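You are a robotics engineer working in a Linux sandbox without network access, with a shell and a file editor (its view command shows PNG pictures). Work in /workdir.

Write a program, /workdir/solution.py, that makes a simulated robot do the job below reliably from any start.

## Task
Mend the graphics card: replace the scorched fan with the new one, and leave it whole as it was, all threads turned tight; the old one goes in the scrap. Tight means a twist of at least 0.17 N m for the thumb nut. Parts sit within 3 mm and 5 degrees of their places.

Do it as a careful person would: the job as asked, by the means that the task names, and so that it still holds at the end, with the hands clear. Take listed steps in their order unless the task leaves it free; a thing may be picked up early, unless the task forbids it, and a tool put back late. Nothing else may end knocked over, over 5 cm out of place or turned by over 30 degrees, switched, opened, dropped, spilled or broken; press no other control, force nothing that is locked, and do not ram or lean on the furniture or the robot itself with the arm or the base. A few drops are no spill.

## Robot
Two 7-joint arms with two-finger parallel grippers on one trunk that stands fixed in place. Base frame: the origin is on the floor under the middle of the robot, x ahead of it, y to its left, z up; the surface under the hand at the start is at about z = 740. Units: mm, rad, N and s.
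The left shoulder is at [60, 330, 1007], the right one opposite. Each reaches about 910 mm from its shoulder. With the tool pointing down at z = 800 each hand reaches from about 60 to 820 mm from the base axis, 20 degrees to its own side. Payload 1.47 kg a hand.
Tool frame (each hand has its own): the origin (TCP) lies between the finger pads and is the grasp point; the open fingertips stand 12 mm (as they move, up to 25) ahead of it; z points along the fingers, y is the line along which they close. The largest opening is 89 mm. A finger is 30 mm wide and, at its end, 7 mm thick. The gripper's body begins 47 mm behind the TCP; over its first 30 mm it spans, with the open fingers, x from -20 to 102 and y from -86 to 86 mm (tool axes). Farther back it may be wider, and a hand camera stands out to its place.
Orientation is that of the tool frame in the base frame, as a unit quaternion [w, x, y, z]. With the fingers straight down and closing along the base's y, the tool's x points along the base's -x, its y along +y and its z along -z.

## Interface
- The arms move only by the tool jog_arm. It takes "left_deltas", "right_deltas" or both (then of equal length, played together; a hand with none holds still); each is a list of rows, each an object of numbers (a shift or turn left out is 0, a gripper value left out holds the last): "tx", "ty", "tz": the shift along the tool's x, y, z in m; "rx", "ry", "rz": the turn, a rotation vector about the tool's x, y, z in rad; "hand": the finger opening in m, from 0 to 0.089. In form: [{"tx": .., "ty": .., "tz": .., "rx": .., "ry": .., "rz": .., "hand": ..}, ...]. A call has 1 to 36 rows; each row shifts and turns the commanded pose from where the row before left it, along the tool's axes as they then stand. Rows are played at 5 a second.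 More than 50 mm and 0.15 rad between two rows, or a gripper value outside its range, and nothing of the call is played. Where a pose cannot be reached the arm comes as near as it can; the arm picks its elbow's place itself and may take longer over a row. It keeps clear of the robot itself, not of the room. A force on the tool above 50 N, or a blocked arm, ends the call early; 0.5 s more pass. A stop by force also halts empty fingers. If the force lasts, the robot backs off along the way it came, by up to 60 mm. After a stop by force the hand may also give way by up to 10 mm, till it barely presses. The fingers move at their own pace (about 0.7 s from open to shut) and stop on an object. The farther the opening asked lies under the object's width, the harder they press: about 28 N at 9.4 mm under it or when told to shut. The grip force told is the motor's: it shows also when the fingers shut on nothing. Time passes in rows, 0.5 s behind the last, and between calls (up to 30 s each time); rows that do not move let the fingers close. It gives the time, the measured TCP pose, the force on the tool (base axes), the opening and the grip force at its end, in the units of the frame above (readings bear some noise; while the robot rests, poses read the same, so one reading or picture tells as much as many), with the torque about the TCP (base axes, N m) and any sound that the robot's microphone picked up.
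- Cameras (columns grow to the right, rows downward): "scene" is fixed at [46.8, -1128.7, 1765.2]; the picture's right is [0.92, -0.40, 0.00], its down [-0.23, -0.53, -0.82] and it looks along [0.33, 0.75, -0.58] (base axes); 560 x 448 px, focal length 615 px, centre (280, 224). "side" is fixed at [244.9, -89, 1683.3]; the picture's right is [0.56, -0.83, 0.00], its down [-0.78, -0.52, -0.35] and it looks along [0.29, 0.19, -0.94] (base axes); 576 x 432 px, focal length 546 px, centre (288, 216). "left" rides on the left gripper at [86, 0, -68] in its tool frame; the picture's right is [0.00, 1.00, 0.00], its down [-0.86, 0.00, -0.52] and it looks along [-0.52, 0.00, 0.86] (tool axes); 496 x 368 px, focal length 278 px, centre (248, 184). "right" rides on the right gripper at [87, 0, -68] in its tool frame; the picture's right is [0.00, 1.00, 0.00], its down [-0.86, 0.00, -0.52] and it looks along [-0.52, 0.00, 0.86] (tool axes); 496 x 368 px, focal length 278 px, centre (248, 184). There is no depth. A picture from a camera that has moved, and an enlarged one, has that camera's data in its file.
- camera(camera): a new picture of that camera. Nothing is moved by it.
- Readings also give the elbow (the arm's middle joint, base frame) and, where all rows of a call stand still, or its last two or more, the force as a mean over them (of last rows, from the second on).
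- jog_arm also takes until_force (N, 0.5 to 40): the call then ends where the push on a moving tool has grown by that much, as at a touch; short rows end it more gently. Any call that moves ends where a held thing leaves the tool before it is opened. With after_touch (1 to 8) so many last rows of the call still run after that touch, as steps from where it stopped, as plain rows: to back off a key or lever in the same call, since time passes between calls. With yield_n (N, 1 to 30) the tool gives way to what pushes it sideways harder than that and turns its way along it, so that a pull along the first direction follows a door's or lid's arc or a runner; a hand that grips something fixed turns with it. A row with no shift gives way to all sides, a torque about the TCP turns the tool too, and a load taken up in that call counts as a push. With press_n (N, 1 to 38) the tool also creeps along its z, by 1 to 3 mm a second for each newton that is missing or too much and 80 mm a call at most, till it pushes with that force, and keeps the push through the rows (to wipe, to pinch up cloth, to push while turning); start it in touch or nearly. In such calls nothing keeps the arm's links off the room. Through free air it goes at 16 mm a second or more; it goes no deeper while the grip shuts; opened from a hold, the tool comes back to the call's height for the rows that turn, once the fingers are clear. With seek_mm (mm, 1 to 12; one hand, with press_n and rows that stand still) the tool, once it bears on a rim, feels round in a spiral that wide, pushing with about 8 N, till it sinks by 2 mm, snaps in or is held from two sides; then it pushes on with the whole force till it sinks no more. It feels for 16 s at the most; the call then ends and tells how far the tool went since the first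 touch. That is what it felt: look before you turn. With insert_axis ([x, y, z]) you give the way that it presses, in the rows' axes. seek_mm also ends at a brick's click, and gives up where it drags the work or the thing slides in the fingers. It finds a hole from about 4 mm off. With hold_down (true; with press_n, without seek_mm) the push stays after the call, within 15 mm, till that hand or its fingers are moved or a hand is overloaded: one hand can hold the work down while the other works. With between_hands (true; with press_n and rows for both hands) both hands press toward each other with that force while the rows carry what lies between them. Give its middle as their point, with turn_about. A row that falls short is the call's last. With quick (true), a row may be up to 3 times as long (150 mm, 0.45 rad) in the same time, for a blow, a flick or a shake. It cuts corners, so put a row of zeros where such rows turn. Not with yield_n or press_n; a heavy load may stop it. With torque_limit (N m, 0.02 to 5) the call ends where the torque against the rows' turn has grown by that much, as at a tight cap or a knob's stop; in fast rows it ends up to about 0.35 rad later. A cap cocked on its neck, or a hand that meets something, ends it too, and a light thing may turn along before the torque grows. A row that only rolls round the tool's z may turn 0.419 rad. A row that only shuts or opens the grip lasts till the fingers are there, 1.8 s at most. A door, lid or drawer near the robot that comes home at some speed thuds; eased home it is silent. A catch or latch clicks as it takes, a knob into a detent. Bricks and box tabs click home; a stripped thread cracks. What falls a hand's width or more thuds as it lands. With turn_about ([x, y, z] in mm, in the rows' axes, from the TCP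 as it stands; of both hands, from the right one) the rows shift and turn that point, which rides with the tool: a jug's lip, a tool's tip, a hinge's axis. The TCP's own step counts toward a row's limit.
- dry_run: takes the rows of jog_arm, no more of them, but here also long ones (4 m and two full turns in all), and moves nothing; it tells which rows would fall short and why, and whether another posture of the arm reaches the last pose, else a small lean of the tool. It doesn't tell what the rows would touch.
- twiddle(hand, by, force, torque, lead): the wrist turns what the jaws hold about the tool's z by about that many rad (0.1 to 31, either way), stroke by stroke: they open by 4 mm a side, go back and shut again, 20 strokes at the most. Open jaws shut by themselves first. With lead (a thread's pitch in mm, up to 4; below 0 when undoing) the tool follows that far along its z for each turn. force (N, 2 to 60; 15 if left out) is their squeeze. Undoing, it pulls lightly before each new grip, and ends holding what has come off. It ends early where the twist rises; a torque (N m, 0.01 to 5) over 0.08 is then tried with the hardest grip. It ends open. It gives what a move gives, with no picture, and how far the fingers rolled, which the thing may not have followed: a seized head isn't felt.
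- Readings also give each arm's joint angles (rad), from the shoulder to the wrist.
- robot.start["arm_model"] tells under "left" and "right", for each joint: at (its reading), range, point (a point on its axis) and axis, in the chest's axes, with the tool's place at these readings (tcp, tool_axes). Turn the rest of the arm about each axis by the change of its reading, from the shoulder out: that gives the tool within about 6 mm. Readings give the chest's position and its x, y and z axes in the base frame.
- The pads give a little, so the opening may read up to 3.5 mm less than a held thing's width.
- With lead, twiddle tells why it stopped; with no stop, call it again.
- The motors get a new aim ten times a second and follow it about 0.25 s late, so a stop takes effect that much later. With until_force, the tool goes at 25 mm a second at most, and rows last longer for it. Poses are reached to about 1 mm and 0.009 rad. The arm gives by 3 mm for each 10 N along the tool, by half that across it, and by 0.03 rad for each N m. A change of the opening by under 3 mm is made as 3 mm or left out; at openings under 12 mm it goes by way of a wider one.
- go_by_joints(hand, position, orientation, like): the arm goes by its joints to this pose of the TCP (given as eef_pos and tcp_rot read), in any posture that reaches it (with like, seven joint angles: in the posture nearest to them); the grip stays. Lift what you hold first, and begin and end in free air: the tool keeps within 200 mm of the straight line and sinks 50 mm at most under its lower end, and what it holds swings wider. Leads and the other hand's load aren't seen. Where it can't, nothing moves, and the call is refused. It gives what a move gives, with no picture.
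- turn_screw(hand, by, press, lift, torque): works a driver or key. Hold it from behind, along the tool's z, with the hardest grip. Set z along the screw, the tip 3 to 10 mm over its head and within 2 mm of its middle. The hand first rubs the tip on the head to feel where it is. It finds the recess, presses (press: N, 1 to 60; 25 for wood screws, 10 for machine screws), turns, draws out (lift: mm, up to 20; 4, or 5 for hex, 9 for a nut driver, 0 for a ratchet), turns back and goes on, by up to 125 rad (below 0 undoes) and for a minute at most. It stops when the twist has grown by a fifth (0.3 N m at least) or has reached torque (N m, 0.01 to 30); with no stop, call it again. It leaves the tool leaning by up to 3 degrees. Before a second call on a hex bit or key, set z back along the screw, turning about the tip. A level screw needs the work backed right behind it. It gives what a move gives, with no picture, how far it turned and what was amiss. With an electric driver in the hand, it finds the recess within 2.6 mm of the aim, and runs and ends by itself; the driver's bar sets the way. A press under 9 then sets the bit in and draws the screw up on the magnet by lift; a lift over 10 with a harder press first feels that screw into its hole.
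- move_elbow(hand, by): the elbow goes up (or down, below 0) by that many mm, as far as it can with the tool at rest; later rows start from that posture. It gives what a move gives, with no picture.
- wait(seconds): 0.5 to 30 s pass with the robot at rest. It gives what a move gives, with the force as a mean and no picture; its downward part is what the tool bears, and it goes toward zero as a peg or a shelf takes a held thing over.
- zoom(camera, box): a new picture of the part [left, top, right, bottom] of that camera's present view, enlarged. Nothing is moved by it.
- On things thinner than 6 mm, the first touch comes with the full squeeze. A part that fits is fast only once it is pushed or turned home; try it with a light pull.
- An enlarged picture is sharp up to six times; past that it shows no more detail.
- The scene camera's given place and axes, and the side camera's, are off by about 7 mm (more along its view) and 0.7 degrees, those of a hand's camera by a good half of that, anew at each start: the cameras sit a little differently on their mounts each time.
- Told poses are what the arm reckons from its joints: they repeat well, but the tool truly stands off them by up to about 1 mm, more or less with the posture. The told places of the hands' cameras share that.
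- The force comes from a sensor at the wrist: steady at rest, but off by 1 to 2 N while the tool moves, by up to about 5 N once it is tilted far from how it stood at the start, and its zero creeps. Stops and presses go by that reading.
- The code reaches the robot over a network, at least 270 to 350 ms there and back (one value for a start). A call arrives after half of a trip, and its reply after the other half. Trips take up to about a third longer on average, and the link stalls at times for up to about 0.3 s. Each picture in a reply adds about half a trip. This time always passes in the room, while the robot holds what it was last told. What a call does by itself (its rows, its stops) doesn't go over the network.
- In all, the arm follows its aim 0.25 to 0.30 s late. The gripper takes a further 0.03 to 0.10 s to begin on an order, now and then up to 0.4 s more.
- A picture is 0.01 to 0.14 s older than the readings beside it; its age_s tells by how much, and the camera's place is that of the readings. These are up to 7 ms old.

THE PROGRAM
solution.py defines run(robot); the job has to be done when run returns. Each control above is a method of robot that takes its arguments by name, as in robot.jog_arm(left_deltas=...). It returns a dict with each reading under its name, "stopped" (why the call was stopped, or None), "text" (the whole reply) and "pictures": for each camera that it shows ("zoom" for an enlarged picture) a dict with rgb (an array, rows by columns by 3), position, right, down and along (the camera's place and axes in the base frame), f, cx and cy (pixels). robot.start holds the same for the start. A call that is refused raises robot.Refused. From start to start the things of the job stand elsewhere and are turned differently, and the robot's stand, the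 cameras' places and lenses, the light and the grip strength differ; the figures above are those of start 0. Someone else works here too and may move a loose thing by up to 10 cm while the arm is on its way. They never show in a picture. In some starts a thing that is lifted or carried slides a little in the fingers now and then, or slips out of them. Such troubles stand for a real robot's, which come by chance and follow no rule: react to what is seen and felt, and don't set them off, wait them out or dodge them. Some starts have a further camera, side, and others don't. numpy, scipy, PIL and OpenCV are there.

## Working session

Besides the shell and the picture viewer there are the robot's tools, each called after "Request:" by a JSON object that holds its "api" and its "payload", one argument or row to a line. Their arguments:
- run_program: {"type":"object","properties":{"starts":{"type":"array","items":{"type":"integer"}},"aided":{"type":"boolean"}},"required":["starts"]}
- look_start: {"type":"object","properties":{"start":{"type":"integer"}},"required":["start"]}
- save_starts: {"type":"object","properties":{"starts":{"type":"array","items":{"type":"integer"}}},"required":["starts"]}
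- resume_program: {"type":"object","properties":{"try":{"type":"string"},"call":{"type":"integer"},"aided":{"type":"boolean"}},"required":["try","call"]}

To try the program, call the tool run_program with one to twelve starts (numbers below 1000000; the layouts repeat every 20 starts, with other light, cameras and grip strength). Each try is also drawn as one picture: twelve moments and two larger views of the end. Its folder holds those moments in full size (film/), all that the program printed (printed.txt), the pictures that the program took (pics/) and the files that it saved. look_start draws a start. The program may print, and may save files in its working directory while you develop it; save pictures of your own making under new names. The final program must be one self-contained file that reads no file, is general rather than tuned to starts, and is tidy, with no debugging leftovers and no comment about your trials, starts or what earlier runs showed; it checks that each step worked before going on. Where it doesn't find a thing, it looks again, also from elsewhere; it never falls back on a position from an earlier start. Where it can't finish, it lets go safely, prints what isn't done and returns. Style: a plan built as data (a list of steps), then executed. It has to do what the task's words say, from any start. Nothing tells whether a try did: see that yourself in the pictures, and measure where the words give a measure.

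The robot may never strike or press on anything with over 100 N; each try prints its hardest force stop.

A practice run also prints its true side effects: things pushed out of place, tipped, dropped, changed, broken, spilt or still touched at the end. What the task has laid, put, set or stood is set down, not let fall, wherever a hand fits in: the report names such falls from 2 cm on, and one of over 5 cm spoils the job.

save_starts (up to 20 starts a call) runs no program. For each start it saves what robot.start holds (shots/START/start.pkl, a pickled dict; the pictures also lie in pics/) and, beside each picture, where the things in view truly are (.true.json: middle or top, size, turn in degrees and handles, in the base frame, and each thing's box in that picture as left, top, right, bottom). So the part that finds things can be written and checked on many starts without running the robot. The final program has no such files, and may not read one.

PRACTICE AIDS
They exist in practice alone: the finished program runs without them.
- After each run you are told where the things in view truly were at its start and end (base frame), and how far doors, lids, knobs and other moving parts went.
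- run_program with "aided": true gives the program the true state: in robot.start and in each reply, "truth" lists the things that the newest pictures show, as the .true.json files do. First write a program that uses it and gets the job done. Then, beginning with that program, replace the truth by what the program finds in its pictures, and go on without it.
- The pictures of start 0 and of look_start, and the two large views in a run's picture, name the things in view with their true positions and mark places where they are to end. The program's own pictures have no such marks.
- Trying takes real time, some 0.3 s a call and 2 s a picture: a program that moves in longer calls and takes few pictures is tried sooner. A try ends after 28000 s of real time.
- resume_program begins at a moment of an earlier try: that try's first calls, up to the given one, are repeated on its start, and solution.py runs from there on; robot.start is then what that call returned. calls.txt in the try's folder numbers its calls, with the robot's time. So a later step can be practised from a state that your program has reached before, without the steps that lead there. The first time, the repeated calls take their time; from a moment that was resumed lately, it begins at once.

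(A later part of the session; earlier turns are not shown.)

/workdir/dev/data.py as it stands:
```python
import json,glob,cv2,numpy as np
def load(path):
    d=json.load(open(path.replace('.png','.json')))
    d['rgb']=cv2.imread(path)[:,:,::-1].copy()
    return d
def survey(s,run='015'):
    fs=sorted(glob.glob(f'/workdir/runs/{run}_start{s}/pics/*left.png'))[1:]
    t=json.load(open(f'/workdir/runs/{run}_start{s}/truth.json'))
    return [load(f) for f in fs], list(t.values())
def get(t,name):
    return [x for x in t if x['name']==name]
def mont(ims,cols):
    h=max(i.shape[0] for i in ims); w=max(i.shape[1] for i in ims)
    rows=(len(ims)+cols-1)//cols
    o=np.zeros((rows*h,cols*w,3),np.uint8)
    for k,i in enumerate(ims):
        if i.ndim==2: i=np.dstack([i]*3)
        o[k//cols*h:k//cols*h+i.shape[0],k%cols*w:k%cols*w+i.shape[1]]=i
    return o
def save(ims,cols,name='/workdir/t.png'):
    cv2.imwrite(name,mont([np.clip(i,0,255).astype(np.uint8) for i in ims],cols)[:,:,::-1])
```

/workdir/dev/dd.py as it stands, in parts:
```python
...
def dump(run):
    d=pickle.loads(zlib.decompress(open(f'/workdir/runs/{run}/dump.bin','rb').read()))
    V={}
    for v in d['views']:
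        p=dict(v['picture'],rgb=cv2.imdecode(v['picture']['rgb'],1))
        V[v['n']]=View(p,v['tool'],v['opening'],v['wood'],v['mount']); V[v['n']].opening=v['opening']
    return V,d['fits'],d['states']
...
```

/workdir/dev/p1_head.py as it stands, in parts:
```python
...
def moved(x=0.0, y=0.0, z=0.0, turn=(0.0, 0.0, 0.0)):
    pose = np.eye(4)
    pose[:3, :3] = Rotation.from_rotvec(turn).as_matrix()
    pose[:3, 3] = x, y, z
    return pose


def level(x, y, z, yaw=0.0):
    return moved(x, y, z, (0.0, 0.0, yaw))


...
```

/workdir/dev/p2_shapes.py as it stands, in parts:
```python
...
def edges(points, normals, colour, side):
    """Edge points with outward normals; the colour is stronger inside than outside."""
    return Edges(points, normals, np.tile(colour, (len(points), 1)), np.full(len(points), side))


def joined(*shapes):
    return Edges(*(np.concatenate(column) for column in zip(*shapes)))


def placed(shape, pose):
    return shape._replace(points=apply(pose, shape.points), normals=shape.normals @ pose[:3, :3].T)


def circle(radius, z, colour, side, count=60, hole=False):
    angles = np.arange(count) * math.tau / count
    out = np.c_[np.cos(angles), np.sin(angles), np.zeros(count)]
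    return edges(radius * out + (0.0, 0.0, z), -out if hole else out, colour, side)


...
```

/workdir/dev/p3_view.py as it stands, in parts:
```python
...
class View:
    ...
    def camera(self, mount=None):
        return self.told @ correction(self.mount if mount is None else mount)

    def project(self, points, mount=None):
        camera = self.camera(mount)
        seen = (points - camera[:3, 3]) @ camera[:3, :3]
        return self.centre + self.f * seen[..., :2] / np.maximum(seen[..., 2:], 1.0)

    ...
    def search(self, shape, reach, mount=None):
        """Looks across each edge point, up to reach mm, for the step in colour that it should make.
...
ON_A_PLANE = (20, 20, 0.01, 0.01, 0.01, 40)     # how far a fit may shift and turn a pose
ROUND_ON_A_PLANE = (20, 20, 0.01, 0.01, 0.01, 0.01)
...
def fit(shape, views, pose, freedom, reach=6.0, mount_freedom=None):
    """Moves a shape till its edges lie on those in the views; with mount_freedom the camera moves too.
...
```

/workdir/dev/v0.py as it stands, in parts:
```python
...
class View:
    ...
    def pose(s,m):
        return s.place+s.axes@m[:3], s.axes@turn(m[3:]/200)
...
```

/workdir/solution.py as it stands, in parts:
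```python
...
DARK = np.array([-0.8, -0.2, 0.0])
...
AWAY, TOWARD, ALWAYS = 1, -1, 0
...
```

```bash
cd /workdir; grep -v truth runs/025_start0/log.txt | cut -c1-170
```

```text
   [184 0s] STEP exp
185 506.1 jog_arm 3 {} p=[505.2, 139.7, 836.0] h=-8.0 w=31.8 f=[-0.5, -0.1, 1.2] house=270  
186 507.6 jog_arm 2 {} p=[505.1, 139.7, 836.2] h=-8.0 w=39.9 f=[-0.5, 0.1, 1.0] house=270  
187 509.1 go_by_joints 0 {} p=[537.8, 283.9, 840.6] h=0.2 w=39.9 f=[-0.7, -0.2, 0.7] house=309  
188 509.1 camera 0 {} p=[537.8, 283.9, 840.6] h=0.2 w=39.9 f=[-0.7, -0.2, 0.7] house=309  
   [188 509s] measure far nut [566.42 284.96 739.7 ] -112.98 d [-1.34  0.87 -0.  ] 1.0 33
189 510.8 go_by_joints 0 {} p=[536.8, 284.3, 840.5] h=0.2 w=39.9 f=[-0.3, -0.1, 0.7] house=324  
190 510.8 camera 0 {} p=[536.8, 284.3, 840.5] h=0.2 w=39.9 f=[-0.3, -0.1, 0.7] house=324  
   [190 511s] measure far nut [566.5  284.98 739.7 ] -112.98 d [ 0.08  0.01 -0.  ] 1.0 33
191 513.3 jog_arm 5 {} p=[506.7, 284.1, 809.9] h=0.1 w=39.9 f=[-0.3, 0.0, 1.2] house=328  
192 513.3 camera 0 {} p=[506.7, 284.1, 809.9] h=0.1 w=39.9 f=[-0.3, 0.0, 1.2] house=328  
   [192 513s] measure far nut [566.46 284.91 739.7 ] -112.98 d [ 0.04 -0.05  0.  ] 0.97 38
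193 513.3 zoom 0 {} p=[506.7, 284.1, 809.9] h=0.1 w=39.9 f=[-0.3, 0.0, 1.2] house=328  
194 516.6 jog_arm 7 {} p=[566.6, 284.4, 795.1] h=0.1 w=39.9 f=[-0.7, -0.1, 1.0] house=306  
195 516.6 camera 0 {} p=[566.6, 284.4, 795.1] h=0.1 w=39.9 f=[-0.7, -0.1, 1.0] house=306  
   [195 517s] measure far nut [565.96 285.   739.7 ] -112.98 d [-0.45  0.04 -0.  ] 1.0 32
196 518.8 jog_arm 3 {} p=[566.8, 285.2, 770.3] h=0.2 w=39.9 f=[-0.4, -0.4, 1.0] house=297  
197 518.8 camera 0 {} p=[566.8, 285.2, 770.3] h=0.2 w=39.9 f=[-0.4, -0.4, 1.0] house=297  
   [197 519s] measure far nut [565.81 284.99 739.7 ] -112.98 d [-0.61  0.02  0.  ] 1.0 33
198 518.8 zoom 0 {} p=[566.8, 285.2, 770.3] h=0.2 w=39.9 f=[-0.4, -0.4, 1.0] house=297  
199 522.2 jog_arm 7 {} p=[566.9, 285.2, 836.9] h=0.1 w=39.9 f=[-0.1, -0.1, 1.1] house=318  
200 524.8 go_by_joints 0 {} p=[555.6, 257.0, 840.2] h=68.9 w=39.9 f=[-0.4, -0.3, 1.2] house=316  
201 524.8 camera 0 {} p=[555.6, 257.0, 840.2] h=68.9 w=39.9 f=[-0.4, -0.3, 1.2] house=316  
   [201 525s] measure far nut [566.17 284.19 739.7 ] -112.98 d [-0.25 -0.77  0.  ] 1.0 34
202 527.2 jog_arm 5 {} p=[544.3, 229.1, 810.0] h=68.8 w=40.2 f=[-0.5, 0.3, 1.9] house=301  
203 527.2 camera 0 {} p=[544.3, 229.1, 810.0] h=68.8 w=40.2 f=[-0.5, 0.3, 1.9] house=301  
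   [203 527s] measure far nut [566.43 284.59 739.7 ] -112.98 d [ 0.01 -0.38  0.  ] 0.97 38
204 530.1 jog_arm 7 {} p=[569.9, 279.2, 806.5] h=68.4 w=42.0 f=[-3.8, -7.7, 21.6] house=315  
```

```bash
cd /workdir/dev; cat > o3.py <<'E'
from dd import *
V,F,S=dump('025_start0')
ims=[]
for n in (193,198):
    ims.append(cv2.resize(np.sqrt(np.clip(V[n].rgb,0,9))*np.float32([140,120,90])*1.8,None,fx=1.5,fy=1.5,interpolation=cv2.INTER_CUBIC))
save(ims,2)
for v in V.values(): v.rgb=np.sqrt(v.rgb)*1.5
g=level(566.5,284.9,739.7)
def res(sh,v,pose,reach=.8):
    s=placed(sh,pose); seen,hit,px,nn=v.search(s,reach)
    d=((px-v.project(s.points))*nn).sum(1)
    return ' '.join('%.2f'%x if h else '.' for x,h,a in list(zip(d,hit,seen))[::3] if a)
ALLD=np.array([-.5,-.5,-.3])
for nm,sh in (('top',circle(12.05,16,DARK,AWAY,90)),('bore',circle(2.9,16,ALLD,ALWAYS,60))):
  for n in (190,192,193,195,197,198,201,203):
    f=fit(sh,[V[n]],g,ROUND_ON_A_PLANE,1.5); print(nm,n,f.pose[:3,3],round(f.support,2),res(sh,V[n],f.pose))
  f=fit(sh,[V[n] for n in (190,192,195,197,201,203)],g,(20,20,20,.01,.01,.01),1.5); print(nm,'all',f.pose[:3,3])
E
python3 o3.py
```

```text
top 190 [566.77 284.92 739.7 ] 1.0 0.02 -0.24 -0.18 -0.10 0.00 -0.03 0.04 0.04 0.04 0.12 0.08 0.04 -0.08 -0.22 -0.23 -0.19 -0.33
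top 192 [566.61 284.9  739.7 ] 0.98 0.15 0.17 -0.25 -0.09 -0.16 0.04 0.05 -0.03 -0.03 -0.02 0.06 0.09 0.08 -0.06 -0.01 0.04 0.09 0.02 -0.12
top 193 [566.36 284.86 739.7 ] 1.0 0.35 0.34 0.24 -0.05 -0.08 0.08 0.15 0.03 -0.10 -0.10 0.09 0.13 -0.00 -0.09 -0.05 0.24 0.27 -0.03 0.04
top 195 [566.19 284.96 739.7 ] 1.0 -0.16 -0.17 -0.20 -0.13 -0.02 0.00 0.02 0.05 0.03 0.04 0.04 -0.02 -0.07 -0.10 -0.18 -0.14 -0.25
top 197 [566.02 284.97 739.7 ] 1.0 0.00 -0.18 -0.10 -0.02 -0.01 0.01 0.01 0.06 0.04 0.09 0.02 -0.04 -0.08 -0.06 -0.03 -0.03
top 198 [565.65 285.   739.7 ] 1.0 0.23 0.05 0.01 0.04 0.07 0.03 0.00 0.01 0.04 0.05 0.03 0.00 0.00 0.09 0.13 0.16
top 201 [566.22 284.24 739.7 ] 1.0 0.08 -0.03 -0.12 0.05 0.01 -0.02 -0.03 -0.03 0.07 0.01 -0.08 -0.05 0.07 0.01 0.01 -0.02 -0.01
top 203 [566.52 284.64 739.7 ] 1.0 0.13 0.13 0.08 -0.15 -0.12 0.03 0.03 -0.05 0.01 0.14 0.09 0.25 -0.03 -0.15 -0.15 -0.07 0.09 0.05 -0.14
top all [566.64 284.89 740.18]
bore 190 [566.11 284.98 739.7 ] 0.58 0.39 0.08 0.16 0.21 0.11 -0.05 -0.08 -0.11 -0.03 0.12 0.18 0.03 -0.00 0.00 -0.07 0.11 0.18 . . 0.80
bore 192 [566.13 285.33 739.7 ] 0.68 -0.21 -0.40 -0.41 -0.76 -1.05 . . . . -0.34 -0.25 -0.11 -0.03 -0.07 0.04 -0.15 -0.41 0.03 0.09 -0.04
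bore 193 [566.36 284.86 739.7 ] 0.37 0.02 0.02 0.00 -0.07 -0.94 -0.35 . . . . . . . . -0.33 . -1.00 -0.10 0.02 0.01
bore 195 [565.59 284.71 739.7 ] 1.0 -0.15 -0.18 -0.04 -0.10 -0.16 -0.16 -0.15 0.01 -0.05 -0.20 -0.25 -0.23 -0.25 -0.38 -0.52 -0.57 -0.63 -0.67 -0.50 -0.37
bore 197 [565.64 284.84 739.7 ] 1.0 -0.24 -0.23 -0.61 -0.11 -0.21 -0.17 -0.12 -0.04 -0.10 -0.34 -0.46 -0.11 -0.25 -0.27 -0.35 -0.45 -0.48 -0.42 -0.59 -0.45
bore 198 [565.59 285.02 739.7 ] 1.0 -0.02 -0.01 -0.04 -0.03 -0.02 -0.01 -0.01 0.01 0.01 -0.01 0.02 0.01 -0.00 0.01 -0.02 0.01 -0.01 -0.03 -0.04 -0.06
bore 201 [565.93 284.36 739.7 ] 0.93 -0.03 -0.11 -0.20 -0.27 -0.35 -0.61 -0.72 -0.69 -0.61 -0.58 -0.55 -0.51 -0.42 -0.30 -0.18 -0.09 -0.04 -0.06 -0.08 -0.05
bore 203 [566.04 284.38 739.7 ] 0.57 -0.31 -0.03 0.06 0.06 -0.00 -0.19 -0.21 -0.56 -1.05 . . . . . -0.17 -0.12 . 0.78 -0.20 -0.01
bore all [566.11 284.72 740.22]
```

View /workdir/t.png

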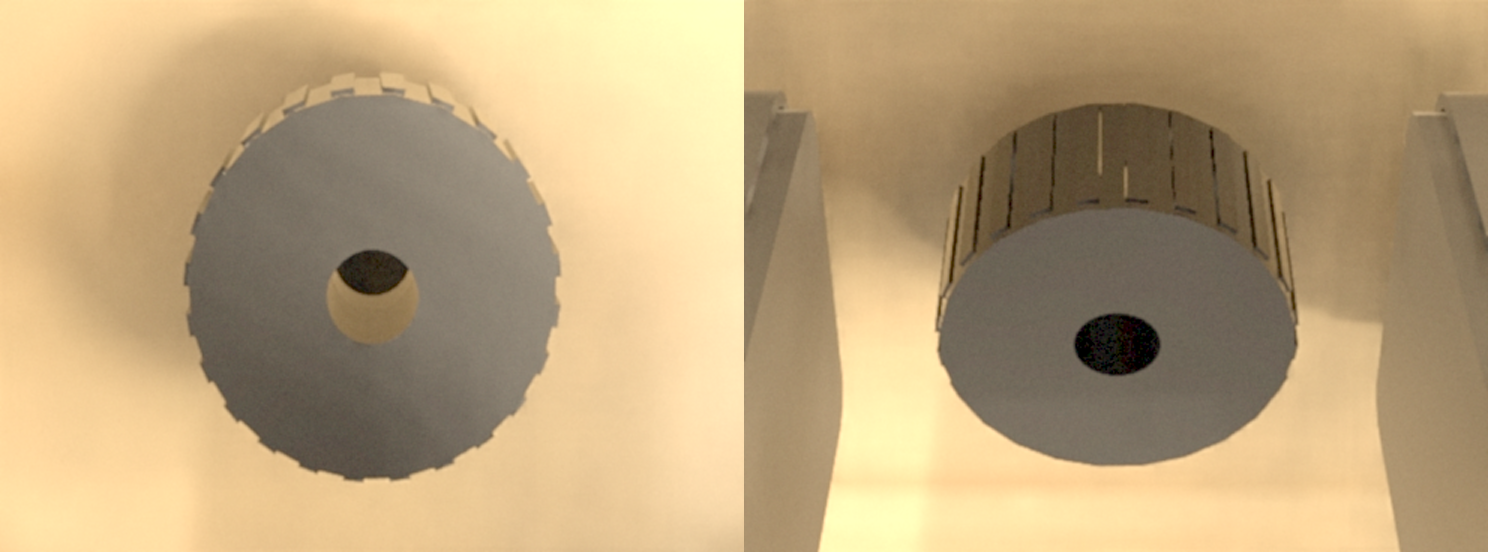

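```bash
cd /workdir/dev; cat > o3.py <<'E'
from dd import *
V,F,S=dump('025_start0')
g=level(566.5,284.9,740)
def res(sh,v,pose,reach=.8):
    s=placed(sh,pose); seen,hit,px,nn=v.search(s,reach)
    d=((px-v.project(s.points))*nn).sum(1)
    return ' '.join('%.2f'%x if h else '.' for x,h,a in list(zip(d,hit,seen))[::3] if a)
BLACK=np.array([-1.5,-1.5,-1.0])
top=circle(12.05,16.55,DARK,AWAY,90); bore=circle(2.9,16.55,BLACK,ALWAYS,40)
for n in (190,192,193,195,197,198):
    f=fit(top,[V[n]],g,ROUND_ON_A_PLANE,1.5); print(n,f.pose[:3,3])
f=fit(joined(top,bore),[V[198]],g,ROUND_ON_A_PLANE,1.5); print(f.pose[:3,3],f.support); print(res(top,V[198],f.pose)); print(res(bore,V[198],f.pose))
for z in (3,4,5): print(z,res(circle(12.05,z,DARK,TOWARD,90),V[198],f.pose,1.5))
V,F,S=dump('024_start0')
for n in (195,257):
    v=V[n]; g=v.tool@moved(0,0,30.0)@moved(turn=(math.pi,0,0))
    f=fit(top,[v],g,ROUND_ON_A_PLANE,2); print(n,(np.linalg.inv(v.tool)@f.pose)[:3,3])
    for z in (3,4,5): print(z,res(circle(12.05,z,DARK,TOWARD,90),v,f.pose,1.5))
NOT_RED=np.array([-0.5,1.3,0])
def stud_edges(r,z):
    zs=np.arange(51.0,57.1,0.3)
    line=edges(np.c_[0*zs,r+0*zs,zs],np.tile([0.,1,0],(len(zs),1)),NOT_RED,ALWAYS)
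    return joined(line,placed(line,level(0,0,0,math.pi)),circle(r,z,NOT_RED,AWAY,90))
card=[f for f in F if f['n']==[195] and f['freedom']==ON_A_PLANE][0]['result'][0]
for z in (57,57.8,58.6):
  for n in (192,195,196):
    v=V[n]; s=(card@moved(0,-42))[:3,3]; c=v.camera()[:3,3]-s; g=level(*s,math.atan2(c[1],c[0]))
    f=fit(stud_edges(2.6,z),[v],g,ROUND_ON_A_PLANE,2); print(z,n,f.pose[:3,3],round(f.support,2),c,np.degrees(np.arctan2(np.hypot(*c[:2]),c[2]-58)))
print(res(stud_edges(2.6,57.8),v,fit(stud_edges(2.6,57.8),[v],g,ROUND_ON_A_PLANE,2).pose))
E
python3 o3.py
```

```text
190 [566.9  284.96 740.  ]
192 [566.73 284.93 740.  ]
193 [566.59 284.86 740.  ]
195 [566.74 284.99 740.  ]
197 [566.81 284.99 740.  ]
198 [566.59 285.02 740.  ]
[566.5  285.02 740.  ] 1.0
0.23 0.12 -0.06 -0.10 -0.05 -0.02 -0.05 -0.07 -0.06 -0.03 -0.03 -0.06 -0.08 -0.09 -0.01 0.03 0.05
-0.06 -0.05 -0.03 -0.00 0.03 0.05 0.05 0.06 0.05 0.03 0.01 -0.04 -0.06 -0.07
3 -1.54 -1.55 -1.55 -1.48 -1.31 -1.06 -1.35 . -1.10 -1.24 -1.53 -1.55 -1.55
4 -1.07 -0.98 -1.00 -0.95 -0.76 -0.63 -1.36 -0.24 -1.11 -0.86 -0.94 -0.99 -1.06
5 -0.46 -0.38 -0.39 -0.39 -0.33 -0.61 -1.36 -0.24 -1.11 -0.37 -0.41 -0.41 -0.46
195 [-0.24 -0.18 30.  ]
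3 -1.69 -1.69 -1.70 -1.71 -1.71 -1.70 -1.69
4 -1.68 -1.68 -1.69 -1.64 -1.70 -1.69 -1.68
5 -1.18 -1.17 -1.15 -1.08 -1.14 -1.17 -1.20
257 [ 0.02 -0.15 30.  ]
3 -1.69 -1.70 -1.70 -1.71 1.56 1.70 -1.70
4 -1.29 -1.31 -1.38 -1.22 1.70 -1.37 -1.36
5 -0.68 -0.72 -0.74 -0.68 -0.68 -0.77 -0.75
57 192 [462.24 145.64 740.01] 0.94 [ 13.59 -18.04  98.15] 29.35577394759481
57 195 [461.7  144.46 740.01] 0.86 [ 56.33  17.09 172.64] 27.181809445055887
57 196 [461.88 144.6  740.01] 1.0 [ 56.43  17.09 172.74] 27.19952959467546
57.8 192 [462.53 145.24 740.01] 0.96 [ 13.59 -18.04  98.15] 29.35577394759481
57.8 195 [462.12 144.6  740.01] 0.86 [ 56.33  17.09 172.64] 27.181809445055887
57.8 196 [462.3  144.73 740.01] 1.0 [ 56.43  17.09 172.74] 27.19952959467546
58.6 192 [462.84 144.85 740.01] 0.94 [ 13.59 -18.04  98.15] 29.35577394759481
58.6 195 [462.54 144.73 740.01] 0.86 [ 56.33  17.09 172.64] 27.181809445055887
58.6 196 [462.72 144.86 740.01] 1.0 [ 56.43  17.09 172.74] 27.19952959467546
-0.00 -0.01 0.00 -0.00 -0.00 -0.00 -0.01 -0.01 -0.01 -0.00 -0.02 -0.03 -0.01 0.00 -0.02 -0.02 -0.03 -0.01 -0.02 0.01 0.01 0.02 0.01 0.01 -0.00 -0.01 -0.00 -0.01 -0.01
```

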